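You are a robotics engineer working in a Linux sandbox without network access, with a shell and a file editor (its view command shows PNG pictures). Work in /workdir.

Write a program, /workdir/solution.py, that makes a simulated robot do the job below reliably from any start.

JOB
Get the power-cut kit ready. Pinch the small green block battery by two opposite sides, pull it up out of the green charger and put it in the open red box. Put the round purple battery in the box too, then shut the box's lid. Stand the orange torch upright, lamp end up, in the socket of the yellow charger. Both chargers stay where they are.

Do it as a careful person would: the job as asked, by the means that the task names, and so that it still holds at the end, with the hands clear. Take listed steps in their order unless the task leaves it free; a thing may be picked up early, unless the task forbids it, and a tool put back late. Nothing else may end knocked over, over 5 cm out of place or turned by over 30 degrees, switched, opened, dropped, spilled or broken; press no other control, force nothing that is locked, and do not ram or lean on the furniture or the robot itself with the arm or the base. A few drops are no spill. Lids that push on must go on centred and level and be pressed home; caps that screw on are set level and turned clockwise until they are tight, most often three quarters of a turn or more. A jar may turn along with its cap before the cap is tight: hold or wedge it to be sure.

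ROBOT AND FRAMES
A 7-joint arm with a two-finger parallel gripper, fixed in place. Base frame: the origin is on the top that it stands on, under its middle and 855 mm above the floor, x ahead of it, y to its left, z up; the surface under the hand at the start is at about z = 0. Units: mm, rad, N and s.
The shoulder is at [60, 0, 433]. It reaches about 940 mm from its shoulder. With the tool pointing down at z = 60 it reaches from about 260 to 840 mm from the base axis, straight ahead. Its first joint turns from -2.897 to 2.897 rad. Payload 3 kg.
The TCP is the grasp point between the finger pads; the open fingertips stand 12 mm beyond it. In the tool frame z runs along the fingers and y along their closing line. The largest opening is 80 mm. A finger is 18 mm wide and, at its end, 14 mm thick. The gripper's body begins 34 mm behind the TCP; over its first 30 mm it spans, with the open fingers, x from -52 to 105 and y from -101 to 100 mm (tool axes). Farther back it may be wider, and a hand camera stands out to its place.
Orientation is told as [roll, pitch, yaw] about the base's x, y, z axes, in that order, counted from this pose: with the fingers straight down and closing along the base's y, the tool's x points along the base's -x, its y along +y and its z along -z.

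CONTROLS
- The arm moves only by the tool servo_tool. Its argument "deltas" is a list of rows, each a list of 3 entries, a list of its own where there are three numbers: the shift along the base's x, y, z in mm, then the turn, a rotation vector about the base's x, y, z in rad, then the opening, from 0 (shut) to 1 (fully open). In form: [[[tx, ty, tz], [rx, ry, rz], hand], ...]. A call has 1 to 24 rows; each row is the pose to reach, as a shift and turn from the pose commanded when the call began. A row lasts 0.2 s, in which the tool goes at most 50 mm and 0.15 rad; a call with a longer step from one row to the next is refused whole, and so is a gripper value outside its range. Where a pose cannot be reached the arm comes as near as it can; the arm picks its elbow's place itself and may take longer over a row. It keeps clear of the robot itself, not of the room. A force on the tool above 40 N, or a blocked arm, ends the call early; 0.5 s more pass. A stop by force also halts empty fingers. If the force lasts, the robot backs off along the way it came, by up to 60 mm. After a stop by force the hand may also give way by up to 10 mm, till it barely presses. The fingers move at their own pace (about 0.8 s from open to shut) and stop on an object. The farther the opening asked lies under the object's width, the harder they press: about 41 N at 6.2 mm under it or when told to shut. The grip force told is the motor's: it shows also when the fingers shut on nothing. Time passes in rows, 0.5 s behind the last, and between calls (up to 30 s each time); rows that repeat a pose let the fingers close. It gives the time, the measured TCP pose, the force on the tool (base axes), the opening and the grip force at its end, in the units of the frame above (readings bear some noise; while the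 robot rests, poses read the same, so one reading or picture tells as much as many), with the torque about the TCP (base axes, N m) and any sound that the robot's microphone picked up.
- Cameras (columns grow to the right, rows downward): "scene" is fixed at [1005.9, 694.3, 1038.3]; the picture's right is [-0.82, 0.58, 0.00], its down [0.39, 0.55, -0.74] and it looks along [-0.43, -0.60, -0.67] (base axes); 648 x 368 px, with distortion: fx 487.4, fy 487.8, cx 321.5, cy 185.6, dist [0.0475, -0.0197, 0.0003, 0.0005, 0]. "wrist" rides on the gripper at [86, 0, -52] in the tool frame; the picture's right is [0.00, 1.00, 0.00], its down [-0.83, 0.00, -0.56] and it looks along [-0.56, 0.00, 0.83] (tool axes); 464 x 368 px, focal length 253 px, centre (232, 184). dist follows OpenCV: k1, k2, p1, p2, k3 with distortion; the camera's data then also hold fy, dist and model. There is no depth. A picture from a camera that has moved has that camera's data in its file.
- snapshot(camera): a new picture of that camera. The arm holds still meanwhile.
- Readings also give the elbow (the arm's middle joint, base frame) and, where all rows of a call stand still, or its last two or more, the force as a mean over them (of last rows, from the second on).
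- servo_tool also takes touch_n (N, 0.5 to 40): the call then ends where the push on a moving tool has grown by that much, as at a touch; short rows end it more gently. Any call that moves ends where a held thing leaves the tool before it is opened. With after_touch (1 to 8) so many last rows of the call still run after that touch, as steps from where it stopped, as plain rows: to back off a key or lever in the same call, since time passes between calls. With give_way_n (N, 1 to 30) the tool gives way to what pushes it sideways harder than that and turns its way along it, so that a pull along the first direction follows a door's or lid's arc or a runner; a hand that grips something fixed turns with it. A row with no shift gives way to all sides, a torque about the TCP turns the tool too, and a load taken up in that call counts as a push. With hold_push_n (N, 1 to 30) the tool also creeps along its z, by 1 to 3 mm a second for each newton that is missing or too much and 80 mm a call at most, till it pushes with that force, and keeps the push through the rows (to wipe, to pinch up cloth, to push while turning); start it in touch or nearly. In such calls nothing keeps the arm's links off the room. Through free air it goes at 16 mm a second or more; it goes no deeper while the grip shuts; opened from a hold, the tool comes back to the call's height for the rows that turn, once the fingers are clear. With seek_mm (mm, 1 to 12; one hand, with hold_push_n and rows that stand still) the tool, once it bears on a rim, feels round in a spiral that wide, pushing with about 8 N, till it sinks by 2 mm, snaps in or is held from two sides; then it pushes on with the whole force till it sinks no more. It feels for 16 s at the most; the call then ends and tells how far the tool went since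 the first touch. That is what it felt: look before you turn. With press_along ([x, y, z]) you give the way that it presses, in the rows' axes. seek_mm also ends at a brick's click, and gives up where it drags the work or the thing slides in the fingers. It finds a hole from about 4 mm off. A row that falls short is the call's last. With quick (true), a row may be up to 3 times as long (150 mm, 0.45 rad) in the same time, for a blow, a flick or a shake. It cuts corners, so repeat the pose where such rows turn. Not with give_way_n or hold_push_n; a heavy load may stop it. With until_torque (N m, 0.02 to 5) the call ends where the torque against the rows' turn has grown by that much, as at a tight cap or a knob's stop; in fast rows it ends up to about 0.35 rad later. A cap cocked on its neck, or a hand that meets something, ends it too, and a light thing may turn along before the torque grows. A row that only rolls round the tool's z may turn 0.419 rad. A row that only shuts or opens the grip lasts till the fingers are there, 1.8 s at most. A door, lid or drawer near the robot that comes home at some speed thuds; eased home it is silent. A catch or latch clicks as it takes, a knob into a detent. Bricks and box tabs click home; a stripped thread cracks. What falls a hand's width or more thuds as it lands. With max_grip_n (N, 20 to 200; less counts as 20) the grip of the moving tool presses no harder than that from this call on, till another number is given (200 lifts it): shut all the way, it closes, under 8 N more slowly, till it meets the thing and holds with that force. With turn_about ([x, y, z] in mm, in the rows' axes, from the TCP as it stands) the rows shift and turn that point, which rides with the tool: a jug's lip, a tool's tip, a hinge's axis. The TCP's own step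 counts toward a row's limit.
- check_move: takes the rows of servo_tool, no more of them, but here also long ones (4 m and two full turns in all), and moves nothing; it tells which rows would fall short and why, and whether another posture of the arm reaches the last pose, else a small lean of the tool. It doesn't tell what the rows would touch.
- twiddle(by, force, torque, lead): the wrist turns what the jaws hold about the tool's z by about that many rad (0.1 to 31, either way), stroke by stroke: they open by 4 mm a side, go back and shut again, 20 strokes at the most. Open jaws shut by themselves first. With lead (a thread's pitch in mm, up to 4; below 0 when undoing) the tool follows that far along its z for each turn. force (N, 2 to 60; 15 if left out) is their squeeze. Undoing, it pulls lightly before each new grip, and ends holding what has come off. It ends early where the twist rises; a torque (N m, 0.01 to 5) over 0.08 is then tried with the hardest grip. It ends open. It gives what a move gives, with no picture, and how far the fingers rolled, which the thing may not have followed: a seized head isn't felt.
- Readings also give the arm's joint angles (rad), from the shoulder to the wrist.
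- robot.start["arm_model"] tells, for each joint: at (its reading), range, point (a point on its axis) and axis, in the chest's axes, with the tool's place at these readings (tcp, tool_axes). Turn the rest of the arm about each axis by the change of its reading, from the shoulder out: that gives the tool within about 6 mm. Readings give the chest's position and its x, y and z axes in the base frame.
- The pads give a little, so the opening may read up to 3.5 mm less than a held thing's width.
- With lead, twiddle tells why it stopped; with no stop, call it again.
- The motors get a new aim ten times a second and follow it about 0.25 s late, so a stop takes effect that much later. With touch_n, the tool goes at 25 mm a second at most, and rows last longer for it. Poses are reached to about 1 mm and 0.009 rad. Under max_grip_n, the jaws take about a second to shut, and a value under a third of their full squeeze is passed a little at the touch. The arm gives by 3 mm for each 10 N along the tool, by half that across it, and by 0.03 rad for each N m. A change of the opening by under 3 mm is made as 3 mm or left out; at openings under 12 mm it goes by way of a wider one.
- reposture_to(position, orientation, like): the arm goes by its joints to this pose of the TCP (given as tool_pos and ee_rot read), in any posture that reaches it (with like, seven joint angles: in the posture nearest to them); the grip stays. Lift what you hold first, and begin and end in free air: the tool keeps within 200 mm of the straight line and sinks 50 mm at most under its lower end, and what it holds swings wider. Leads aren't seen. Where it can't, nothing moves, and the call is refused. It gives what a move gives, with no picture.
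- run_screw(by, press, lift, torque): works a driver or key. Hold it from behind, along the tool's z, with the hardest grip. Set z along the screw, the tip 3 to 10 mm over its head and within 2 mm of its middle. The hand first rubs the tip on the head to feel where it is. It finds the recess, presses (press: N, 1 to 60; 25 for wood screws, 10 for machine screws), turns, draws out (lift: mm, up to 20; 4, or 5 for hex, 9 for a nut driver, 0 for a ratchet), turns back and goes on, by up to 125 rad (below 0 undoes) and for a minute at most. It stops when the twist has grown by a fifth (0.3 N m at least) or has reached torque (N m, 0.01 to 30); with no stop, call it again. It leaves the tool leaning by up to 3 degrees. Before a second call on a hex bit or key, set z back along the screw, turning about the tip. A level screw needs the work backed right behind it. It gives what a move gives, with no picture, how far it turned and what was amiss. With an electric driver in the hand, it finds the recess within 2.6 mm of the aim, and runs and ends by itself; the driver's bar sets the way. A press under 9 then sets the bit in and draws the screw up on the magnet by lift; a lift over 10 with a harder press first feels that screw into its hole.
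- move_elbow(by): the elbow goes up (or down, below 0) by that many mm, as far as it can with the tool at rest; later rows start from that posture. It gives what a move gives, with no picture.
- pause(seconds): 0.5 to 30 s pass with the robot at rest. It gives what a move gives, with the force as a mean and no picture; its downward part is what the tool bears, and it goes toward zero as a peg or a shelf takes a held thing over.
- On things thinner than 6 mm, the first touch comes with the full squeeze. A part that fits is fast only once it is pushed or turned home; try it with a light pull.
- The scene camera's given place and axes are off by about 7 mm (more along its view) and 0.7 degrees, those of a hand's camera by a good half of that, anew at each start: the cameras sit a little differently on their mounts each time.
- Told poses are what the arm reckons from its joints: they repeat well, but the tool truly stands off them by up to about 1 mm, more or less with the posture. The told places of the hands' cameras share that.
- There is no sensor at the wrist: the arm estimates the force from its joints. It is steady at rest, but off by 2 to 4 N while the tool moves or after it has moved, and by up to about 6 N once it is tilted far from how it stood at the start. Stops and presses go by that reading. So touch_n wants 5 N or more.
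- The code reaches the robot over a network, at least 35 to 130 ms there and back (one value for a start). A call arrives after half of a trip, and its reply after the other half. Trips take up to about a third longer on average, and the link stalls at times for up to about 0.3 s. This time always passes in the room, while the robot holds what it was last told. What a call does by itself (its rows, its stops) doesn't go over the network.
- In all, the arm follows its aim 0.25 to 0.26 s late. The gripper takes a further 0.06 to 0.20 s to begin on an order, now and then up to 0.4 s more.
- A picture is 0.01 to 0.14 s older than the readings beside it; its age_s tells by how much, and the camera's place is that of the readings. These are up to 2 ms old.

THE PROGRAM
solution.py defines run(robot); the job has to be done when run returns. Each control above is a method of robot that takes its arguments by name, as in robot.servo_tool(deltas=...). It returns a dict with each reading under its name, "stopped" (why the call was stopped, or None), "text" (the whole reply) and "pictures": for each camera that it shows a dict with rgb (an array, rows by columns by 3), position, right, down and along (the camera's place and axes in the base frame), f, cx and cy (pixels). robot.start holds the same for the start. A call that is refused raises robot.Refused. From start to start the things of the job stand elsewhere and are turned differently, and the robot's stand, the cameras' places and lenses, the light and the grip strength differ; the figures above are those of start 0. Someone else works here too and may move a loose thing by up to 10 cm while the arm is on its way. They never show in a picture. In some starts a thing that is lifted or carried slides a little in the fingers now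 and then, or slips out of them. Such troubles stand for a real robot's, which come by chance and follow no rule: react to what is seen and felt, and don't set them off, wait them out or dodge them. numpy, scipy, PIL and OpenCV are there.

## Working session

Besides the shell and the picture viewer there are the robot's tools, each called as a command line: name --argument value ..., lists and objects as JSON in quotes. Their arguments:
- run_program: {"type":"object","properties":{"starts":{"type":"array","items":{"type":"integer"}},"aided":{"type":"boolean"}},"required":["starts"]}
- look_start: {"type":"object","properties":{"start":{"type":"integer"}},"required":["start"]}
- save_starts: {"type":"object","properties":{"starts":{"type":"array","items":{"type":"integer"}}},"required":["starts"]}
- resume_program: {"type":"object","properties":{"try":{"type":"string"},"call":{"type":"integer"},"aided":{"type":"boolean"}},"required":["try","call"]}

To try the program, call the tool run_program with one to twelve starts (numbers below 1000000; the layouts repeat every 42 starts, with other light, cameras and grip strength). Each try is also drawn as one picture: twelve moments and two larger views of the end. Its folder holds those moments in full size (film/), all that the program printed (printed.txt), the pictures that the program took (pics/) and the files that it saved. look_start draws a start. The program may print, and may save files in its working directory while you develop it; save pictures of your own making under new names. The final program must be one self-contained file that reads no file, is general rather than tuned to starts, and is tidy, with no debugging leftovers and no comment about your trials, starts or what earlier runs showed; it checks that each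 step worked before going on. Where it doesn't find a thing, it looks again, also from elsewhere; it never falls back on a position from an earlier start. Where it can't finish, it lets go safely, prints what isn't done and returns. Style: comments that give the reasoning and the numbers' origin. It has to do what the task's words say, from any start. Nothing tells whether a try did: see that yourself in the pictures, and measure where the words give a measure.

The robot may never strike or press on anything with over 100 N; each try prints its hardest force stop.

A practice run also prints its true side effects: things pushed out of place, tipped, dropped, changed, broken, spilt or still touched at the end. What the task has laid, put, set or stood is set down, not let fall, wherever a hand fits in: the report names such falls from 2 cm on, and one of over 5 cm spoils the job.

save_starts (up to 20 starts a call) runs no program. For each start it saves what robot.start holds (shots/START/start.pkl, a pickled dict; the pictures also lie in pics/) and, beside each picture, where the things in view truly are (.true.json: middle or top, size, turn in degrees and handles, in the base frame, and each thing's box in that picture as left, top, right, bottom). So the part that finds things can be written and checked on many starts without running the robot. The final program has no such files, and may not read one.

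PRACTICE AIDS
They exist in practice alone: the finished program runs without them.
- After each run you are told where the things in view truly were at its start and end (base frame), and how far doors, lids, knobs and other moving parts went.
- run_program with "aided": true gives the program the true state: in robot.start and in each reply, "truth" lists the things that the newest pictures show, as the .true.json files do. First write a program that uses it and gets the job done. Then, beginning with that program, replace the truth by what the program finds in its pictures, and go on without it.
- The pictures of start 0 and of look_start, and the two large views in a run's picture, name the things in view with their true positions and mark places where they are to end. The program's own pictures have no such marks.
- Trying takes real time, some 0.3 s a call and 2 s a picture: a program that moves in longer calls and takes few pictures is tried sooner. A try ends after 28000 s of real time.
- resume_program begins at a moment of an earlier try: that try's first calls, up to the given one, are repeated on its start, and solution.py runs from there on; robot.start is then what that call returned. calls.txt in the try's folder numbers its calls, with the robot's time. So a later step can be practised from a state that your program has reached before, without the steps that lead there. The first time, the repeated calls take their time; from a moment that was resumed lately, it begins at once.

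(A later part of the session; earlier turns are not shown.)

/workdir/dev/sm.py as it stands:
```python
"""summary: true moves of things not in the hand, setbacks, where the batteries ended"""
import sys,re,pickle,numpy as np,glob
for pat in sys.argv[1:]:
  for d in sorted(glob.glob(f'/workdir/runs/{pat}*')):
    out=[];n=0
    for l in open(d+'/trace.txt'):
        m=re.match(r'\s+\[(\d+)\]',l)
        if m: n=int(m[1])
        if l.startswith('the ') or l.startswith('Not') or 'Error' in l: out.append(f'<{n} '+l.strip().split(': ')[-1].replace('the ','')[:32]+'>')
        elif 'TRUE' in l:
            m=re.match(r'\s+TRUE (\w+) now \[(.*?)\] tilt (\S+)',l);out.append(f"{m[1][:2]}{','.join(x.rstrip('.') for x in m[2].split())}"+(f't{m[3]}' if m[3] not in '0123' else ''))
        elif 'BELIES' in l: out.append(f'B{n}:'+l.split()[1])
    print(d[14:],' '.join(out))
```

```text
truly, at the end (base frame, mm): lunch box middle [533.0, 22.0, 22.0], turned -131.0 degrees; second lunch box lid middle [531.0, 24.0, 67.0], turned to -0.0 degrees (shut 0.0, open 105.0); orange torch middle [841.0, -219.0, 99.0], turned 39.0 degrees; torch charger cradle top [840.0, -220.0, 13.0], turned -180.0 degrees; spares cabinet tape drawer middle [457.0, -293.0, 375.0], slid to 0.0 (shut 0.0, open 120.0); battery charger middle [600.0, -203.0, 17.0], turned -180.0 degrees; spares cabinet hooks drawer middle [457.0, -293.0, 443.0], slid to 0.0 (shut 0.0, open 120.0); spares cabinet glides drawer middle [570.0, -293.0, 511.0], slid to 0.0 (shut 0.0, open 120.0); spares cabinet washers drawer middle [344.0, -293.0, 375.0], slid to 0.0 (shut 0.0, open 120.0); spares cabinet knobs drawer middle [457.0, -293.0, 511.0], slid to -0.0 (shut 0.0, open 120.0); spares cabinet pen cells drawer middle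 [570.0, -293.0, 579.0], slid to 0.0 (shut 0.0, open 120.0); battery charger plug middle [520.0, -388.0, 125.0], turned -180.0 degrees; battery charger cord middle [548.0, -332.0, 22.0]; spares cabinet torch cells drawer middle [457.0, -293.0, 579.0], slid to 0.0 (shut 0.0, open 120.0); spares cabinet valve caps drawer middle [344.0, -293.0, 511.0], slid to 0.0 (shut 0.0, open 120.0); torch charger middle [840.0, -203.0, 17.0], turned -180.0 degrees
truly, parts that move: second lunch box lid turns from 0 (shut) to 105 (open) degrees: 105 at the start, -0 to 105 on the way, -0 at the end; spares cabinet bulbs drawer slides from 0 (shut) to 120 (open) mm: 0 at the start, 0 to 0 on the way, 0 at the end; spares cabinet plugs drawer slides from 0 (shut) to 120 (open) mm: 0 at the start, 0 to 0 on the way, 0 at the end; spares cabinet tape drawer slides from 0 (shut) to 120 (open) mm: 0 at the start, 0 to 0 on the way, 0 at the end; spares cabinet pen cells drawer slides from 0 (shut) to 120 (open) mm: 0 at the start, 0 to 0 on the way, 0 at the end; spares cabinet knobs drawer slides from 0 (shut) to 120 (open) mm: -0 at the start, -0 to -0 on the way, -0 at the end; spares cabinet torch cells drawer slides from 0 (shut) to 120 (open) mm: 0 at the start, 0 to 0 on the way, 0 at the end; spares cabinet washers drawer slides from 0 (shut) to 120 (open) mm: 0 at the start, 0 to 0 on the way, 0 at the end
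Done.
cpu 50

start 33: the program ran to its end; ended at 260 s after 147 calls; force stops 0; side effects: none; picture: runs/017_start33/film.png
truly, at the start (base frame, mm): charged spare battery middle [500.0, -220.0, 38.0], turned -180.0 degrees; lunch box middle [434.0, 40.0, 22.0], turned -134.0 degrees; torch battery middle [721.0, -112.0, 16.0], turned 123.0 degrees; second lunch box lid middle [514.0, -38.0, 110.0], turned to 105.0 degrees (shut 0.0, open 105.0); orange torch middle [634.0, -181.0, 86.0], turned -128.0 degrees; torch charger cradle top [740.0, -220.0, 13.0], turned -180.0 degrees; spares cabinet bulbs drawer middle [470.0, -293.0, 375.0], slid to 0.0 (shut 0.0, open 120.0); spares cabinet plugs drawer middle [470.0, -293.0, 443.0], slid to 0.0 (shut 0.0, open 120.0); spares cabinet glides drawer middle [470.0, -293.0, 511.0], slid to 0.0 (shut 0.0, open 120.0); torch charger middle [740.0, -203.0, 17.0], turned -180.0 degrees; torch charger plug middle [660.0, -388.0, 125.0], turned -180.0 degrees; spares cabinet tape drawer middle [357.0, -293.0, 375.0], slid to 0.0 (shut 0.0, open 120.0); battery charger middle [500.0, -203.0, 17.0], turned -180.0 degrees; spares cabinet hooks drawer middle [357.0, -293.0, 443.0], slid to 0.0 (shut 0.0, open 120.0); torch charger cord middle [687.0, -335.0, 22.0]; spares cabinet knobs drawer middle [357.0, -293.0, 511.0], slid to -0.0 (shut 0.0, open 120.0)
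truly, at the end (base frame, mm): lunch box middle [434.0, 40.0, 22.0], turned -134.0 degrees; second lunch box lid middle [432.0, 42.0, 67.0], turned to -0.0 degrees (shut 0.0, open 105.0); spares cabinet bulbs drawer middle [470.0, -293.0, 375.0], slid to 0.0 (shut 0.0, open 120.0); spares cabinet tape drawer middle [357.0, -293.0, 375.0], slid to 0.0 (shut 0.0, open 120.0); battery charger middle [500.0, -202.0, 17.0], turned -180.0 degrees; spares cabinet hooks drawer middle [357.0, -293.0, 443.0], slid to 0.0 (shut 0.0, open 120.0); spares cabinet glides drawer middle [470.0, -293.0, 511.0], slid to 0.0 (shut 0.0, open 120.0); spares cabinet pen cells drawer middle [470.0, -293.0, 579.0], slid to 0.0 (shut 0.0, open 120.0)
truly, parts that move: second lunch box lid turns from 0 (shut) to 105 (open) degrees: 105 at the start, -0 to 105 on the way, -0 at the end; spares cabinet bulbs drawer slides from 0 (shut) to 120 (open) mm: 0 at the start, 0 to 0 on the way, 0 at the end; spares cabinet plugs drawer slides from 0 (shut) to 120 (open) mm: 0 at the start, 0 to 0 on the way, 0 at the end; spares cabinet glides drawer slides from 0 (shut) to 120 (open) mm: 0 at the start, 0 to 0 on the way, 0 at the end; spares cabinet tape drawer slides from 0 (shut) to 120 (open) mm: 0 at the start, 0 to 0 on the way, 0 at the end; spares cabinet hooks drawer slides from 0 (shut) to 120 (open) mm: 0 at the start, 0 to 0 on the way, 0 at the end; spares cabinet knobs drawer slides from 0 (shut) to 120 (open) mm: -0 at the start, -0 to -0 on the way, -0 at the end; spares cabinet washers drawer slides from 0 (shut) to 120 (open) mm: 0 at the start, 0 to 0 on the way, 0 at the end
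the block battery in the box: the arm finds no free way
the block battery in the box: the torch has slipped out of the fingers
the block battery in the box: the block has slipped out of the fingers
Done.
cpu 60

start 34: the program ran to its end; ended at 185 s after 115 calls; force stops 0; side effects: none; picture: runs/017_start34/film.png
truly, at the start (base frame, mm): charged spare battery middle [550.0, -220.0, 38.0], turned 180.0 degrees; lunch box middle [469.0, -5.0, 22.0], turned -25.0 degrees; torch battery middle [768.0, -88.0, 16.0], turned -64.0 degrees; second lunch box lid middle [516.0, 96.0, 110.0], turned to 105.0 degrees (shut 0.0, open 105.0); orange torch middle [826.0, 71.0, 86.0], turned 58.0 degrees; torch charger cradle top [790.0, -220.0, 13.0], turned 180.0 degrees; spares cabinet tape drawer middle [406.0, -293.0, 375.0], slid to 0.0 (shut 0.0, open 120.0); spares cabinet bulbs drawer middle [519.0, -293.0, 375.0], slid to 0.0 (shut 0.0, open 120.0); spares cabinet hooks drawer middle [406.0, -293.0, 443.0], slid to 0.0 (shut 0.0, open 120.0); spares cabinet plugs drawer middle [519.0, -293.0, 443.0], slid to 0.0 (shut 0.0, open 120.0); spares cabinet odd bits drawer middle [180.0, -293.0, 375.0], slid to 0.0 (shut 0.0, open 120.0)
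truly, at the end (base frame, mm): lunch box middle [469.0, -5.0, 22.0], turned -25.0 degrees; second lunch box lid middle [468.0, -7.0, 67.0], turned to -0.0 degrees (shut 0.0, open 105.0); orange torch middle [791.0, -221.0, 99.0], turned -17.0 degrees; torch charger cradle top [791.0, -220.0, 13.0], turned -180.0 degrees; battery charger middle [550.0, -203.0, 17.0], turned 180.0 degrees; spares cabinet washers drawer middle [293.0, -293.0, 375.0], slid to 0.0 (shut 0.0, open 120.0); battery charger plug middle [470.0, -388.0, 125.0], turned 180.0 degrees; battery charger cord middle [498.0, -332.0, 22.0]; torch charger middle [791.0, -203.0, 17.0], turned -180.0 degrees; spares cabinet odd bits drawer middle [180.0, -293.0, 375.0], slid to 0.0 (shut 0.0, open 120.0)
truly, parts that move: second lunch box lid turns from 0 (shut) to 105 (open) degrees: 105 at the start, -0 to 105 on the way, -0 at the end; spares cabinet tape drawer slides from 0 (shut) to 120 (open) mm: 0 at the start, 0 to 0 on the way, 0 at the end; spares cabinet bulbs drawer slides from 0 (shut) to 120 (open) mm: 0 at the start, 0 to 0 on the way, 0 at the end; spares cabinet hooks drawer slides from 0 (shut) to 120 (open) mm: 0 at the start, 0 to 0 on the way, 0 at the end; spares cabinet plugs drawer slides from 0 (shut) to 120 (open) mm: 0 at the start, 0 to 0 on the way, 0 at the end; spares cabinet odd bits drawer slides from 0 (shut) to 120 (open) mm: 0 at the start, 0 to 0 on the way, 0 at the end; spares cabinet washers drawer slides from 0 (shut) to 120 (open) mm: 0 at the start, 0 to 0 on the way, 0 at the end; water softener salt lid turns from 0 (shut) to 88 (open) degrees: -0 at the start, -0 to -0 on the way, -0 at the end
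Done.
cpu 26

start 36: the program ran to its end; ended at 191 s after 115 calls; force stops 1, the hardest at 40 N; side effects: none; picture: runs/017_start36/film.png
truly, at the start (base frame, mm): charged spare battery middle [550.0, -220.0, 38.0], turned 180.0 degrees; lunch box middle [459.0, 74.0, 22.0], turned 165.0 degrees; torch battery middle [696.0, -165.0, 16.0], turned -109.0 degrees; second lunch box lid middle [431.0, -34.0, 110.0], turned to 105.0 degrees (shut 0.0, open 105.0); orange torch middle [727.0, 113.0, 86.0], turned 14.0 degrees; torch charger cradle top [790.0, -220.0, 13.0], turned 180.0 degrees; spares cabinet bulbs drawer middle [519.0, -293.0, 375.0], slid to 0.0 (shut 0.0, open 120.0); spares cabinet tape drawer middle [406.0, -293.0, 375.0], slid to 0.0 (shut 0.0, open 120.0); spares cabinet plugs drawer middle [519.0, -293.0, 443.0], slid to 0.0 (shut 0.0, open 120.0); spares cabinet hooks drawer middle [406.0, -293.0, 443.0], slid to 0.0 (shut 0.0, open 120.0); spares cabinet glides drawer middle [519.0, -293.0, 511.0], slid to 0.0 (shut 0.0, open 120.0); spares cabinet washers drawer middle [293.0, -293.0, 375.0], slid to 0.0 (shut 0.0, open 120.0); spares cabinet knobs drawer middle [406.0, -293.0, 511.0], slid to -0.0 (shut 0.0, open 120.0); battery charger middle [550.0, -203.0, 17.0], turned 180.0 degrees; spares cabinet found keys drawer middle [293.0, -293.0, 443.0], slid to 0.0 (shut 0.0, open 120.0)
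truly, at the end (base frame, mm): lunch box middle [459.0, 73.0, 22.0], turned 165.0 degrees; second lunch box lid middle [460.0, 76.0, 67.0], turned to -0.0 degrees (shut 0.0, open 105.0); orange torch middle [789.0, -219.0, 99.0], turned 74.0 degrees; torch charger cradle top [790.0, -220.0, 13.0], turned 180.0 degrees; spares cabinet bulbs drawer middle [519.0, -293.0, 375.0], slid to 0.0 (shut 0.0, open 120.0); spares cabinet tape drawer middle [406.0, -293.0, 375.0], slid to 0.0 (shut 0.0, open 120.0); battery charger middle [550.0, -202.0, 17.0], turned -180.0 degrees; spares cabinet plugs drawer middle [519.0, -293.0, 443.0], slid to 0.0 (shut 0.0, open 120.0); spares cabinet hooks drawer middle [406.0, -293.0, 443.0], slid to 0.0 (shut 0.0, open 120.0); spares cabinet washers drawer middle [293.0, -293.0, 375.0], slid to 0.0 (shut 0.0, open 120.0); spares cabinet glides drawer middle [519.0, -293.0, 511.0], slid to 0.0 (shut 0.0, open 120.0); spares cabinet knobs drawer middle [406.0, -293.0, 511.0], slid to -0.0 (shut 0.0, open 120.0); spares cabinet found keys drawer middle [293.0, -293.0, 443.0], slid to 0.0 (shut 0.0, open 120.0)
truly, parts that move: second lunch box lid turns from 0 (shut) to 105 (open) degrees: 105 at the start, -0 to 105 on the way, -0 at the end; spares cabinet bulbs drawer slides from 0 (shut) to 120 (open) mm: 0 at the start, 0 to 0 on the way, 0 at the end; spares cabinet tape drawer slides from 0 (shut) to 120 (open) mm: 0 at the start, 0 to 0 on the way, 0 at the end; spares cabinet plugs drawer slides from 0 (shut) to 120 (open) mm: 0 at the start, 0 to 0 on the way, 0 at the end; spares cabinet hooks drawer slides from 0 (shut) to 120 (open) mm: 0 at the start, 0 to 0 on the way, 0 at the end; spares cabinet glides drawer slides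 from 0 (shut) to 120 (open) mm: 0 at the start, 0 to 0 on the way, 0 at the end; spares cabinet washers drawer slides from 0 (shut) to 120 (open) mm: 0 at the start, 0 to 0 on the way, 0 at the end; spares cabinet knobs drawer slides from 0 (shut) to 120 (open) mm: -0 at the start, -0 to -0 on the way, -0 at the end
Done.
cpu 28

start 37: the program ran to its end; ended at 180 s after 132 calls; force stops 0; side effects: none; picture: runs/017_start37/film.png
truly, at the start (base frame, mm): charged spare battery middle [550.0, -220.0, 38.0], turned 180.0 degrees; lunch box middle [495.0, 26.0, 22.0], turned -12.0 degrees; torch battery middle [676.0, -99.0, 16.0], turned -26.0 degrees; second lunch box lid middle [518.0, 135.0, 110.0], turned to 105.0 degrees (shut 0.0, open 105.0); orange torch middle [576.0, -104.0, 86.0], turned -88.0 degrees; torch charger cradle top [790.0, -220.0, 13.0], turned 180.0 degrees
truly, at the end (base frame, mm): charged spare battery middle [550.0, -220.0, 38.0], turned 180.0 degrees; lunch box middle [495.0, 26.0, 22.0], turned -12.0 degrees; torch battery middle [676.0, -99.0, 16.0], turned -26.0 degrees; second lunch box lid middle [518.0, 135.0, 110.0], turned to 105.0 degrees (shut 0.0, open 105.0); orange torch middle [576.0, -104.0, 86.0], turned -88.0 degrees; torch charger cradle top [790.0, -220.0, 13.0], turned 180.0 degrees; spares cabinet bulbs drawer middle [519.0, -293.0, 375.0], slid to 0.0 (shut 0.0, open 120.0); battery charger middle [550.0, -203.0, 17.0], turned 180.0 degrees; spares cabinet plugs drawer middle [519.0, -293.0, 443.0], slid to 0.0 (shut 0.0, open 120.0); spares cabinet hooks drawer middle [406.0, -293.0, 443.0], slid to 0.0 (shut 0.0, open 120.0); spares cabinet glides drawer middle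 [519.0, -293.0, 511.0], slid to 0.0 (shut 0.0, open 120.0); torch charger middle [790.0, -203.0, 17.0], turned 180.0 degrees; battery charger plug middle [470.0, -388.0, 125.0], turned 180.0 degrees; spares cabinet knobs drawer middle [406.0, -293.0, 511.0], slid to -0.0 (shut 0.0, open 120.0); battery charger cord middle [498.0, -332.0, 22.0]; torch charger plug middle [710.0, -388.0, 125.0], turned 180.0 degrees
truly, parts that move: second lunch box lid turns from 0 (shut) to 105 (open) degrees: 105 at the start, 105 to 105 on the way, 105 at the end; spares cabinet bulbs drawer slides from 0 (shut) to 120 (open) mm: 0 at the start, 0 to 0 on the way, 0 at the end; spares cabinet plugs drawer slides from 0 (shut) to 120 (open) mm: 0 at the start, 0 to 0 on the way, 0 at the end; spares cabinet hooks drawer slides from 0 (shut) to 120 (open) mm: 0 at the start, 0 to 0 on the way, 0 at the end; spares cabinet glides drawer slides from 0 (shut) to 120 (open) mm: 0 at the start, 0 to 0 on the way, 0 at the end; spares cabinet found keys drawer slides from 0 (shut) to 120 (open) mm: 0 at the start, 0 to 0 on the way, 0 at the end; spares cabinet knobs drawer slides from 0 (shut) to 120 (open) mm: -0 at the start, -0 to -0 on the way, -0 at the end; spares cabinet pen cells drawer slides from 0 (shut) to 120 (open) mm: 0 at the start, 0 to 0 on the way, 0 at the end
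the block battery in the box: the arm finds no free way
the block battery in the box: the torch lies elsewhere than planned
the block battery in the box: the arm finds no free way
the block battery in the box: the torch lies elsewhere than planned
the block battery in the box: the arm finds no free way
the block battery in the box: the torch lies elsewhere than planned
the block battery in the box: the arm finds no free way
the block battery in the box: the torch lies elsewhere than planned
the block battery in the box: the arm finds no free way
the block battery in the box: the torch lies elsewhere than planned
the block battery in the box: the arm finds no free way
the block battery in the box: the torch lies elsewhere than planned
the block battery in the box: the arm finds no free way
the block battery in the box: the torch lies elsewhere than planned
the block battery in the box: the arm finds no free way
the block battery in the box: the torch lies elsewhere than planned
the block battery in the box: the arm finds no free way
the block battery in the box: the torch lies elsewhere than planned
the block battery in the box: the arm finds no free way
the block battery in the box: the torch lies elsewhere than planned
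the block battery in the box: the arm finds no free way
the block battery in the box: the torch lies elsewhere than planned
the block battery in the box: the arm finds no free way
the block battery in the box: the torch lies elsewhere than planned
Not done: the block battery in the box, the round battery in the box, the lid shut, the torch in its charger, the hand clear
cpu 69

start 38: the program ran to its end; ended at 284 s after 138 calls; force stops 0; side effects: none; picture: runs/017_start38/film.png
truly, at the start (base frame, mm): charged spare battery middle [550.0, -220.0, 38.0], turned 180.0 degrees; lunch box middle [434.0, -15.0, 22.0], turned -111.0 degrees; torch battery middle [588.0, -80.0, 16.0], turned 78.0 degrees; second lunch box lid middle [538.0, -55.0, 110.0], turned to 105.0 degrees (shut 0.0, open 105.0); orange torch middle [629.0, 71.0, 86.0], turned -122.0 degrees; torch charger cradle top [790.0, -220.0, 13.0], turned 180.0 degrees; spares cabinet bulbs drawer middle [519.0, -293.0, 375.0], slid to 0.0 (shut 0.0, open 120.0); spares cabinet plugs drawer middle [519.0, -293.0, 443.0], slid to 0.0 (shut 0.0, open 120.0); spares cabinet tape drawer middle [406.0, -293.0, 375.0], slid to 0.0 (shut 0.0, open 120.0); spares cabinet hooks drawer middle [406.0, -293.0, 443.0], slid to 0.0 (shut 0.0, open 120.0); spares cabinet glides drawer middle [519.0, -293.0, 511.0], slid to 0.0 (shut 0.0, open 120.0); spares cabinet knobs drawer middle [406.0, -293.0, 511.0], slid to -0.0 (shut 0.0, open 120.0); spares cabinet pen cells drawer middle [519.0, -293.0, 579.0], slid to 0.0 (shut 0.0, open 120.0); spares cabinet washers drawer middle [293.0, -293.0, 375.0], slid to 0.0 (shut 0.0, open 120.0); spares cabinet found keys drawer middle [293.0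, -293.0, 443.0], slid to 0.0 (shut 0.0, open 120.0); spares cabinet torch cells drawer middle [406.0, -293.0, 579.0], slid to 0.0 (shut 0.0, open 120.0)
truly, at the end (base frame, mm): lunch box middle [434.0, -15.0, 22.0], turned -111.0 degrees; second lunch box lid middle [432.0, -14.0, 67.0], turned to -0.0 degrees (shut 0.0, open 105.0); orange torch middle [792.0, -219.0, 99.0], turned -92.0 degrees; torch charger cradle top [790.0, -220.0, 13.0], turned -180.0 degrees; spares cabinet bulbs drawer middle [519.0, -293.0, 375.0], slid to 0.0 (shut 0.0, open 120.0); spares cabinet tape drawer middle [406.0, -293.0, 375.0], slid to 0.0 (shut 0.0, open 120.0); spares cabinet plugs drawer middle [519.0, -293.0, 443.0], slid to 0.0 (shut 0.0, open 120.0); spares cabinet hooks drawer middle [406.0, -293.0, 443.0], slid to 0.0 (shut 0.0, open 120.0); spares cabinet washers drawer middle [293.0, -293.0, 375.0], slid to 0.0 (shut 0.0, open 120.0); battery charger middle [550.0, -203.0, 17.0], turned 180.0 degrees; spares cabinet glides drawer middle [519.0, -293.0, 511.0], slid to 0.0 (shut 0.0, open 120.0); spares cabinet knobs drawer middle [406.0, -293.0, 511.0], slid to -0.0 (shut 0.0, open 120.0); spares cabinet found keys drawer middle [293.0, -293.0, 443.0], slid to 0.0 (shut 0.0, open 120.0); battery charger plug middle [470.0, -388.0, 125.0], turned 180.0 degrees; spares cabinet valve caps drawer middle [293.0, -293.0, 511.0], slid to 0.0 (shut 0.0, open 120.0); spares cabinet pen cells drawer middle [519.0, -293.0, 579.0], slid to 0.0 (shut 0.0, open 120.0)
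truly, parts that move: second lunch box lid turns from 0 (shut) to 105 (open) degrees: 105 at the start, -0 to 105 on the way, -0 at the end; spares cabinet bulbs drawer slides from 0 (shut) to 120 (open) mm: 0 at the start, 0 to 0 on the way, 0 at the end; spares cabinet plugs drawer slides from 0 (shut) to 120 (open) mm: 0 at the start, 0 to 0 on the way, 0 at the end; spares cabinet tape drawer slides from 0 (shut) to 120 (open) mm: 0 at the start, 0 to 0 on the way, 0 at the end; spares cabinet hooks drawer slides from 0 (shut) to 120 (open) mm: 0 at the start, 0 to 0 on the way, 0 at the end; spares cabinet glides drawer slides from 0 (shut) to 120 (open) mm: 0 at the start, 0 to 0 on the way, 0 at the end; spares cabinet knobs drawer slides from 0 (shut) to 120 (open) mm: -0 at the start, -0 to -0 on the way, -0 at the end; spares cabinet pen cells drawer slides from 0 (shut) to 120 (open) mm: 0 at the start, 0 to 0 on the way, 0 at the end
Done.
cpu 79

start 39: the program ran to its end; ended at 226 s after 139 calls; force stops 0; side effects: none; picture: runs/017_start39/film.png
truly, at the start (base frame, mm): charged spare battery middle [550.0, -220.0, 38.0], turned 180.0 degrees; lunch box middle [434.0, 65.0, 22.0], turned 156.0 degrees; torch battery middle [572.0, -79.0, 16.0], turned -111.0 degrees; second lunch box lid middle [388.0, -37.0, 110.0], turned to 105.0 degrees (shut 0.0, open 105.0); orange torch middle [658.0, -187.0, 86.0], turned -39.0 degrees; torch charger cradle top [790.0, -220.0, 13.0], turned 180.0 degrees
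truly, at the end (base frame, mm): lunch box middle [434.0, 65.0, 22.0], turned 156.0 degrees; second lunch box lid middle [435.0, 67.0, 67.0], turned to -0.0 degrees (shut 0.0, open 105.0); orange torch middle [790.0, -219.0, 99.0], turned -54.0 degrees; torch charger cradle top [790.0, -220.0, 13.0], turned 180.0 degrees; spares cabinet bulbs drawer middle [519.0, -293.0, 375.0], slid to 0.0 (shut 0.0, open 120.0); spares cabinet tape drawer middle [406.0, -293.0, 375.0], slid to 0.0 (shut 0.0, open 120.0); battery charger middle [550.0, -203.0, 17.0], turned -180.0 degrees; spares cabinet plugs drawer middle [519.0, -293.0, 443.0], slid to 0.0 (shut 0.0, open 120.0); spares cabinet hooks drawer middle [406.0, -293.0, 443.0], slid to 0.0 (shut 0.0, open 120.0); spares cabinet washers drawer middle [293.0, -293.0, 375.0], slid to 0.0 (shut 0.0, open 120.0); spares cabinet glides drawer middle [519.0, -293.0, 511.0], slid to 0.0 (shut 0.0, open 120.0); spares cabinet knobs drawer middle [406.0, -293.0, 511.0], slid to -0.0 (shut 0.0, open 120.0); spares cabinet found keys drawer middle [293.0, -293.0, 443.0], slid to 0.0 (shut 0.0, open 120.0)
truly, parts that move: second lunch box lid turns from 0 (shut) to 105 (open) degrees: 105 at the start, -0 to 105 on the way, -0 at the end; spares cabinet bulbs drawer slides from 0 (shut) to 120 (open) mm: 0 at the start, 0 to 0 on the way, 0 at the end; spares cabinet tape drawer slides from 0 (shut) to 120 (open) mm: 0 at the start, 0 to 0 on the way, 0 at the end; spares cabinet plugs drawer slides from 0 (shut) to 120 (open) mm: 0 at the start, 0 to 0 on the way, 0 at the end; spares cabinet hooks drawer slides from 0 (shut) to 120 (open) mm: 0 at the start, 0 to 0 on the way, 0 at the end; spares cabinet glides drawer slides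 from 0 (shut) to 120 (open) mm: 0 at the start, 0 to 0 on the way, 0 at the end; spares cabinet washers drawer slides from 0 (shut) to 120 (open) mm: 0 at the start, 0 to 0 on the way, 0 at the end; spares cabinet knobs drawer slides from 0 (shut) to 120 (open) mm: -0 at the start, -0 to -0 on the way, -0 at the end
the block battery in the box: the arm finds no free way
Done.
cpu 36

start 40: the program ran to its end; ended at 219 s after 132 calls; force stops 1, the hardest at 40 N; side effects: none; picture: runs/017_start40/film.png
truly, at the start (base frame, mm): charged spare battery middle [550.0, -220.0, 38.0], turned 180.0 degrees; lunch box middle [402.0, 27.0, 22.0], turned 15.0 degrees; torch battery middle [717.0, -108.0, 16.0], turned -7.0 degrees; second lunch box lid middle [373.0, 135.0, 110.0], turned to 105.0 degrees (shut 0.0, open 105.0); orange torch middle [752.0, 11.0, 86.0], turned 14.0 degrees; torch charger cradle top [790.0, -220.0, 13.0], turned 180.0 degrees
truly, at the end (base frame, mm): lunch box middle [402.0, 27.0, 22.0], turned 15.0 degrees; second lunch box lid middle [403.0, 24.0, 67.0], turned to -0.0 degrees (shut 0.0, open 105.0); orange torch middle [732.0, 79.0, 22.0], turned 16.0 degrees; torch charger cradle top [790.0, -220.0, 13.0], turned 180.0 degrees; torch charger middle [790.0, -203.0, 17.0], turned 180.0 degrees; battery charger middle [550.0, -203.0, 17.0], turned 180.0 degrees; torch charger cord middle [737.0, -335.0, 22.0]; torch charger plug middle [710.0, -388.0, 125.0], turned 180.0 degrees
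truly, parts that move: second lunch box lid turns from 0 (shut) to 105 (open) degrees: 105 at the start, -0 to 105 on the way, -0 at the end; spares cabinet bulbs drawer slides from 0 (shut) to 120 (open) mm: 0 at the start, 0 to 0 on the way, 0 at the end; spares cabinet tape drawer slides from 0 (shut) to 120 (open) mm: 0 at the start, 0 to 0 on the way, 0 at the end; spares cabinet plugs drawer slides from 0 (shut) to 120 (open) mm: 0 at the start, 0 to 0 on the way, 0 at the end; spares cabinet hooks drawer slides from 0 (shut) to 120 (open) mm: 0 at the start, 0 to 0 on the way, 0 at the end; spares cabinet glides drawer slides from 0 (shut) to 120 (open) mm: 0 at the start, 0 to 0 on the way, 0 at the end; spares cabinet washers drawer slides from 0 (shut) to 120 (open) mm: 0 at the start, 0 to 0 on the way, 0 at the end; spares cabinet odd bits drawer slides from 0 (shut) to 120 (open) mm: 0 at the start, 0 to 0 on the way, 0 at the end
the round battery in the box: the cell lies elsewhere than planned
the torch in its charger: the torch lay on its side and has to be taken anew
the torch in its charger: the arm finds no free way
the torch in its charger: the arm finds no free way
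the torch in its charger: the arm finds no free way
the torch in its charger: the arm finds no free way
the torch in its charger: the arm finds no free way
the torch in its charger: the arm finds no free way
the torch in its charger: the arm finds no free way
the torch in its charger: the arm finds no free way
the torch in its charger: the arm finds no free way
the torch in its charger: the arm finds no free way
the torch in its charger: the arm finds no free way
the torch in its charger: the arm finds no free way
the torch in its charger: the arm finds no free way
the torch in its charger: the arm finds no free way
the torch in its charger: the arm finds no free way
the torch in its charger: the arm finds no free way
the torch in its charger: the arm finds no free way
the torch in its charger: the arm finds no free way
the torch in its charger: the arm finds no free way
the torch in its charger: the arm finds no free way
the torch in its charger: the arm finds no free way
the torch in its charger: the arm finds no free way
the torch in its charger: the arm finds no free way
letting go: the arm finds no free way
Not done: the torch in its charger, the hand clear
cpu 31

start 41: the program ran to its end; ended at 185 s after 112 calls; force stops 0; side effects: none; picture: runs/017_start41/film.png
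truly, at the start (base frame, mm): charged spare battery middle [550.0, -170.0, 38.0], turned 180.0 degrees; lunch box middle [481.0, 118.0, 22.0], turned -23.0 degrees; torch battery middle [686.0, -40.0, 16.0], turned 71.0 degrees; second lunch box lid middle [524.0, 221.0, 110.0], turned to 105.0 degrees (shut 0.0, open 105.0); orange torch middle [658.0, 169.0, 86.0], turned -140.0 degrees; torch charger cradle top [790.0, -170.0, 13.0], turned 180.0 degrees; spares cabinet tape drawer middle [406.0, -243.0, 375.0], slid to 0.0 (shut 0.0, open 120.0); spares cabinet knobs drawer middle [406.0, -243.0, 511.0], slid to -0.0 (shut 0.0, open 120.0); spares cabinet pen cells drawer middle [519.0, -243.0, 579.0], slid to 0.0 (shut 0.0, open 120.0); spares cabinet torch cells drawer middle [406.0, -243.0, 579.0], slid to 0.0 (shut 0.0, open 120.0); spares cabinet found keys drawer middle [293.0, -243.0, 443.0], slid to 0.0 (shut 0.0, open 120.0); spares cabinet washers drawer middle [293.0, -243.0, 375.0], slid to 0.0 (shut 0.0, open 120.0); spares cabinet valve caps drawer middle [293.0, -243.0, 511.0], slid to 0.0 (shut 0.0, open 120.0); spares cabinet flat cells drawer middle [293.0, -243.0, 579.0], slid to 0.0 (shut 0.0, open 120.0); spares cabinet to mend drawer middle [180.0, -243.0, 443.0], slid to 0.0 (shut 0.0, open 120.0); spares cabinet odd bits drawer middle [180.0, -243.0, 375.0], slid to 0.0 (shut 0.0, open 120.0)
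truly, at the end (base frame, mm): lunch box middle [482.0, 119.0, 22.0], turned -23.0 degrees; second lunch box lid middle [481.0, 116.0, 67.0], turned to -0.0 degrees (shut 0.0, open 105.0); orange torch middle [792.0, -170.0, 99.0], turned 161.0 degrees; torch charger cradle top [790.0, -170.0, 13.0], turned -180.0 degrees; spares cabinet bulbs drawer middle [519.0, -243.0, 375.0], slid to 0.0 (shut 0.0, open 120.0); battery charger middle [550.0, -153.0, 17.0], turned 180.0 degrees; spares cabinet plugs drawer middle [519.0, -243.0, 443.0], slid to 0.0 (shut 0.0, open 120.0); spares cabinet glides drawer middle [519.0, -243.0, 511.0], slid to 0.0 (shut 0.0, open 120.0); spares cabinet washers drawer middle [293.0, -243.0, 375.0], slid to 0.0 (shut 0.0, open 120.0); spares cabinet knobs drawer middle [406.0, -243.0, 511.0], slid to -0.0 (shut 0.0, open 120.0)
truly, parts that move: second lunch box lid turns from 0 (shut) to 105 (open) degrees: 105 at the start, -0 to 105 on the way, -0 at the end; spares cabinet tape drawer slides from 0 (shut) to 120 (open) mm: 0 at the start, 0 to 0 on the way, 0 at the end; spares cabinet knobs drawer slides from 0 (shut) to 120 (open) mm: -0 at the start, -0 to -0 on the way, -0 at the end; spares cabinet pen cells drawer slides from 0 (shut) to 120 (open) mm: 0 at the start, 0 to 0 on the way, 0 at the end; spares cabinet torch cells drawer slides from 0 (shut) to 120 (open) mm: 0 at the start, 0 to 0 on the way, 0 at the end; spares cabinet found keys drawer slides from 0 (shut) to 120 (open) mm: 0 at the start, 0 to 0 on the way, 0 at the end; spares cabinet washers drawer slides from 0 (shut) to 120 (open) mm: 0 at the start, 0 to 0 on the way, 0 at the end; spares cabinet valve caps drawer slides from 0 (shut) to 120 (open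) mm: 0 at the start, 0 to 0 on the way, 0 at the end
Done.
cpu 27
```

```bash
cd /workdir; python3 dev/sm.py 017 | cut -c1-330
echo; awk '/finds no free way/{c++} c>=1&&c<3' runs/017_start37/trace.txt | cut -c1-170 | head -24
```

```text
017_start27 bl450,85,96 ce455,152,69 to738,-171,164
017_start28 bl451,-35,96 ce578,-83,16t97 <50 cell lies elsewhere than planned> <50 arm finds no free way> <50 arm finds no free way> <54 arm finds no free way> <54 arm finds no free way> <57 arm finds no free way> <57 arm finds no free way> <60 arm finds no free way> <60 arm finds no free way> <63 arm finds no free way> <63 arm 
017_start30 bl404,-20,98t14 bl412,-21,29 ce424,47,69 to789,-219,163
017_start31 bl504,-1,98t14 bl504,8,29 ce550,53,69 ce551,56,20t9 to843,-219,163
017_start33 <25 arm finds no free way> <36 torch has slipped out of fingers> to716,14,86 <53 block has slipped out of fingers> bl665,-301,14t90 bl669,-298,13t90 bl401,25,64t90 ce450,78,68 ce447,78,20t9 to740,-218,164
017_start34 bl434,-4,96 ce496,-41,68 to789,-219,163
017_start36 bl421,97,97 ce482,80,67 ce485,81,20t9 to791,-219,163
017_start37 <25 arm finds no free way> <31 torch lies elsewhere than planne> <34 arm finds no free way> <40 torch lies elsewhere than planne> <43 arm finds no free way> <49 torch lies elsewhere than planne> <52 arm finds no free way> <58 torch lies elsewhere than planne> <61 arm finds no free way> <69 torch lies elsewhere than p
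017_start38 bl460,7,96 ce590,-72,50t26 ce429,-48,74t30 to792,-221,163
017_start39 <23 arm finds no free way> to702,40,136 bl379,102,96 B65:purple ce466,59,68 to792,-218,163
017_start40 bl380,6,97 ce806,-73,16t134 <45 cell lies elsewhere than planned> to790,39,82t31 to831,68,27t83 to828,63,22t87 ce451,16,68t134 B94:red to735,85,41t86 <110 torch lay on its side and has to> <128 arm finds no free way> <128 arm finds no free way> <128 arm finds no free way> <128 arm finds no free way> <128 arm finds no
017_start41 bl511,95,96 ce444,127,70 to789,-170,162

the block battery in the box: the arm finds no free way
   [26] t44 [ 570 -103  203] [ 0.   -0.15 -0.52] q[ 0.2  0.3 -0.3  2.4  0.2  0.3  0.2] w80.0 F[-2.  0.  0.]  
   [27] scene: box(25.9,-15.9,-0) d15; yellow(18.6,-9.4,-1) d14; torch(22.4,-10.7,0) d15; cell(21.3,-9.8,-3) d15; green(13.8,-10.3,1) d15
   [28] wrist: torch(-0.9,0.7,0) d11; cell(1.3,1.5,3) d15; green(-1.8,-1.5,-1) d11
   [29] t47 [499 -60 267] [-0.   -0.1  -0.52] q[ 0.3 -0.  -0.4  2.6 -0.1  0.4  0.5] w80.0 F[-1.  0.  0.]  
   [30] scene: box(27.4,-17.0,-0) d15; yellow(18.4,-9.5,-1) d14; torch(22.6,-10.9,0) d15; cell(21.3,-9.8,-3) d15; green(15.2,-10.5,1) d15
   [31] wrist: yellow(4.9,-3.1,0) d15; torch(0.6,-0.4,0) d11; cell(1.7,0.6,2) d12; green(-0.4,-2.3,0) d12
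the block battery in the box: the torch lies elsewhere than planned
   [32] t51 [573  51 324] [-0.    0.59 -0.53] q[ 0.4  0.4 -0.4  1.9  0.4  1.5  0.3] w80.0 F[ 0.  0. -2.]  
   [33] scene: box(24.8,-15.5,-0) d15; yellow(18.5,-9.4,-1) d14; torch(22.7,-10.9,0) d15; cell(20.6,-9.9,0) d15; green(2.1,-7.5,-8) d16
   [34] wrist: box(0.9,-1.9,0) d12; torch(1.6,-3.2,0) d28; cell(2.7,-3.1,-1) d12; green(0.7,-5.6,0) d26
the block battery in the box: the arm finds no free way
   [35] t55 [ 570 -102  204] [ 0.   -0.15 -0.52] q[ 0.3  0.3 -0.4  2.4  0.3  0.3  0.1] w80.0 F[-1.  0.  1.]  
   [36] scene: box(26.5,-16.5,-0) d15; yellow(18.2,-9.4,-1) d14; torch(22.6,-10.9,0) d15; cell(21.3,-9.7,-3) d15; green(13.0,-10.2,1) d15
   [37] wrist: torch(-0.2,0.2,0) d11; cell(1.4,1.6,3) d14; green(-1.6,-1.6,-1) d11
   [38] t59 [501 -60 266] [-0.01 -0.1  -0.52] q[ 0.5 -0.  -0.6  2.6 -0.2  0.5  0.5] w80.0 F[-1.  2.  0.]  
   [39] scene: box(26.9,-16.6,-0) d15; yellow(18.5,-9.5,-1) d14; torch(22.6,-10.9,0) d15; cell(21.3,-9.7,-4) d15; green(15.0,-10.7,2) d15
   [40] wrist: yellow(4.6,-3.1,0) d15; torch(0.3,-0.6,0) d11; cell(1.3,0.2,1) d12; green(-0.5,-2.2,-0) d12
the block battery in the box: the torch lies elsewhere than planned
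   [41] t62 [572  51 324] [ 0.    0.59 -0.53] q[ 0.5  0.4 -0.6  1.9  0.4  1.5  0.3] w80.0 F[-0.  0. -2.]  
   [42] scene: box(26.9,-16.6,-0) d15; yellow(18.4,-9.4,-1) d14; torch(22.7,-11.0,0) d15; cell(21.5,-9.4,-4) d15; green(6.0,-8.8,-4) d16
   [43] wrist: box(0.9,-1.9,0) d12; cell(2.4,-3.0,-0) d12; green(0.5,-6.0,0) d25
```

```bash
cd /workdir; awk '/click/{f=1} f' runs/017_start40/trace.txt | cut -c1-170 | grep -v "no free way" | head -60
```

```text
   [83] t142 [416 -20  87] [ 0.   -0.    0.52] q[ 0.   0.5  0.1  2.7  0.6 -0.1 -1. ] w0.0 F[-2.  1. -1.] ); the commanded pose is now the measured one {'heard': 'click'}
   [84] t143 [416 -18 117] [ 0.   -0.    0.52] q[ 0.1  0.3 -0.   2.8  0.5  0.  -1. ] w0.0 F[-0. -1. -1.]  
   [85] t147 [ 790 -154  154] [0.   0.6  1.58] q[ 0.2  1.1 -0.5  1.3 -0.3  0.8 -1.4] w0.0 F[-0.  2. -2.]  
   [86] scene: box(3.4,-1.5,0) d14 down; yellow(1.3,1.0,1) d10; torch(2.1,-0.9,36) d10 lying
   [87] wrist: yellow(0.2,1.2,0) d2
   [88] t150 [ 790 -154  154] [0.   0.6  1.58] q[ 0.2  1.1 -0.5  1.3 -0.3  0.8 -1.4] w52.1 F[-1.  2. -1.]  
   [89] t151 [ 695 -104  119] [-0.    0.51  1.91] q[ 0.4  0.8 -0.5  1.9 -0.4  0.3 -1.5] w52.1 F[-1.  2. -1.]  
   [90]S t153 [ 695 -104  118] [-0.01  0.51  1.91] q[ 0.   0.8 -0.2  1.9 -0.9  0.5 -1.2] w52.1 F[0. 2. 0.]  
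   [91]S t154 [ 695 -104  118] [-0.    0.51  1.91] q[-0.2  0.8  0.1  1.8 -1.1  0.6 -1.1] w52.1 F[-1.  2. -1.]  
   [92] t156 [831 100 139] [0.   0.35 2.46] q[-0.1  1.1  0.4  1.3 -0.9  0.8 -1.8] w52.1 F[0. 2. 0.]  
   [93] t160 [814  50  67] [-0.    0.   -2.51] q[-0.3  1.4  0.7  1.  -0.8  1.  -3.4] w52.1 F[-0. -0. -1.]  
   [94] scene: yellow(1.5,0.9,5) d10; torch(1.5,-1.3,37) d12 lying
        BELIES red [403.  28.   0.]
   [95] wrist: torch(-0.3,-0.5,36) d4 lying
   [96] t161 [811  51  66] [ 0.   -0.   -2.51] q[-0.3  1.4  0.7  1.1 -0.8  1.  -3.4] w52.1 F[ 0.  0. -1.]  
   [97] t165 [812  51  19] [-0.    0.   -2.52] q[-0.3  1.5  0.7  0.9 -0.8  1.  -3.4] w52.1 F[ 0. -0.  0.]  
   [98] t166 [812  51  19] [-0.    0.   -2.52] q[-0.3  1.5  0.7  0.9 -0.8  1.  -3.4] w33.2 F[ 0. -0.  0.]  
   [99] t168 [812  51  53] [-0.   -0.   -2.52] q[-0.3  1.4  0.7  1.  -0.9  1.  -3.4] w33.2 F[ 0. -0. -3.]  
   [100] scene: yellow(1.4,0.9,3) d10
        load sunk 0.0 axis [0.808 0.587 0.06 ] centre [827.8  62.6  55.4] true (828.0, 63.0, 56.0, 0, 87)
   [101] wrist: yellow(0.1,-8.0,-3) d18
   [102] t173 [716  92  38] [-0.01  0.    2.76] q[-0.4  1.1  0.6  1.6 -0.8  0.7 -2.2] w33.2 F[-0.  1. -2.]  
      TRUE torch now [735.  85.  41.] tilt 86 (was [828.  63.  56.])
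   [103] scene: yellow(-0.4,0.5,3) d10
        load sunk 0.0 axis [ 0.928 -0.367  0.067] centre [734.6  85.   40.7] true (735.0, 85.0, 41.0, 0, 86)
   [104] wrist: 
   [105] t175 [716  91  38] [-0.01  0.    2.77] q[-0.4  1.1  0.6  1.6 -0.8  0.7 -2.2] w33.2 F[ 1.  1. -0.]  
   [106] t177 [716  92  19] [0.   0.01 2.76] q[-0.3  1.2  0.5  1.5 -0.8  0.7 -2.2] w33.2 F[ 1. -1. -1.]  the row's line, as far along as the tool got 
   [107] t178 [715  92  19] [0.   0.01 2.76] q[-0.3  1.2  0.5  1.5 -0.8  0.7 -2.2] w52.2 F[ 1. -0.  1.]  
   [108] t180 [715  92  84] [0.   0.01 2.76] q[-0.4  1.   0.6  1.6 -0.8  0.7 -2.2] w52.2 F[-1.  3. -0.]  
   [109] scene: yellow(1.1,0.7,4) d10; torch(4.5,0.6,-22) d10 lying
   [110] wrist: torch(-1.2,0.8,-22) d3 lying
the torch in its charger: the torch lay on its side and has to be taken anew
   [111] t185 [404  71 355] [-0.01  0.59  1.57] q[-0.2 -0.4  0.6  2.7 -0.3  1.1 -1. ] w52.2 F[-0.  0. -1.]  
   [112] scene: box(4.2,-0.5,-0) d11 down; yellow(1.1,1.9,1) d10; torch(2.3,1.3,-21) d10 lying
   [113] wrist: box(1.3,0.7,-0) d3 down; yellow(6.6,-1.6,-0) d8; torch(4.1,0.8,-23) d6 lying
   [114] t190 [ 754 -127  144] [0.01 0.6  1.05] q[-0.3  1.1  0.3  1.1 -0.8  1.4 -0.7] w52.2 F[-1.  2. -0.]  
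   [115] scene: box(1.4,-1.3,0) d13 down; yellow(0.9,1.8,1) d10; torch(2.3,1.4,-22) d10 lying
   [116] wrist: yellow(0.9,1.7,-0) d2
   [117] t192 [ 754 -126  145] [0.   0.6  1.05] q[-0.3  1.1  0.3  1.1 -0.8  1.4 -0.7] w80.0 F[-0.  1. -0.]  
   [118] t195 [765 -12 106] [-0.    0.18 -0.16] q[-0.3  1.1  0.4  1.3 -0.4  1.1  0.3] w80.0 F[2. 1. 2.]  
   [119] t197 [775  42  92] [ 0.    0.1  -0.39] q[-0.2  1.1  0.4  1.3 -0.4  0.9  0.6] w80.0 F[ 0.  1. -0.]  
   [120] t198 [803  54  80] [ 0.    0.1  -0.39] q[-0.2  1.2  0.4  1.  -0.4  1.   0.6] w80.0 F[-0. -0.  0.]  
   [121] scene: yellow(1.2,1.1,6) d10
   [122] wrist: torch(-1.3,3.5,-22) d13 lying
   [123] t200 [804  54  82] [ 0.    0.1  -0.38] q[-0.2  1.2  0.4  1.  -0.4  1.   0.6] w80.0 F[-0. -0.  0.]  
   [124] t204 [799  56  25] [-0.01  0.1  -0.39] q[-0.1  1.4  0.3  0.9 -0.4  1.   0.6] w80.0 F[1. 1. 0.]  
   [125] t206 [798  56  26] [-0.    0.1  -0.39] q[-0.1  1.4  0.3  0.9 -0.4  1.   0.6] w51.1 F[0. 2. 2.]  
   [126] t207 [799  56  59] [-0.01  0.1  -0.39] q[-0.2  1.3  0.4  1.  -0.4  1.   0.6] w51.1 F[ 0.  2. -2.]  
   [127] scene: yellow(1.6,1.7,4) d10
        load sunk 0.0 axis [ 0.923 -0.379  0.066] centre [732.   83.2  55. ] true (733.0, 83.0, 56.0, 0, 87)
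   [128] wrist: 
   [129] t212 [799  56  59] [-0.01  0.1  -0.39] q[-0.2  1.3  0.4  1.  -0.4  1.   0.6] w51.1 F[ 0.  2. -2.]  
   [130] t215 [799  55  26] [-0.01  0.1  -0.39] q[-0.1  1.4  0.4  0.9 -0.4  1.   0.6] w51.1 F[ 0. -0. -1.]  the row's line, as far along as the tool got 
   [131] t216 [798  56  26] [-0.01  0.1  -0.39] q[-0.1  1.4  0.4  0.9 -0.4  1.   0.6] w80.0 F[ 0. -0.  0.]  
   [132] t218 [799  56  91] [-0.01  0.1  -0.39] q[-0.2  1.2  0.4  1.1 -0.4  1.   0.6] w80.0 F[-0. -1. -1.]  
Not done: the torch in its charger, the hand clear
cpu 31
```

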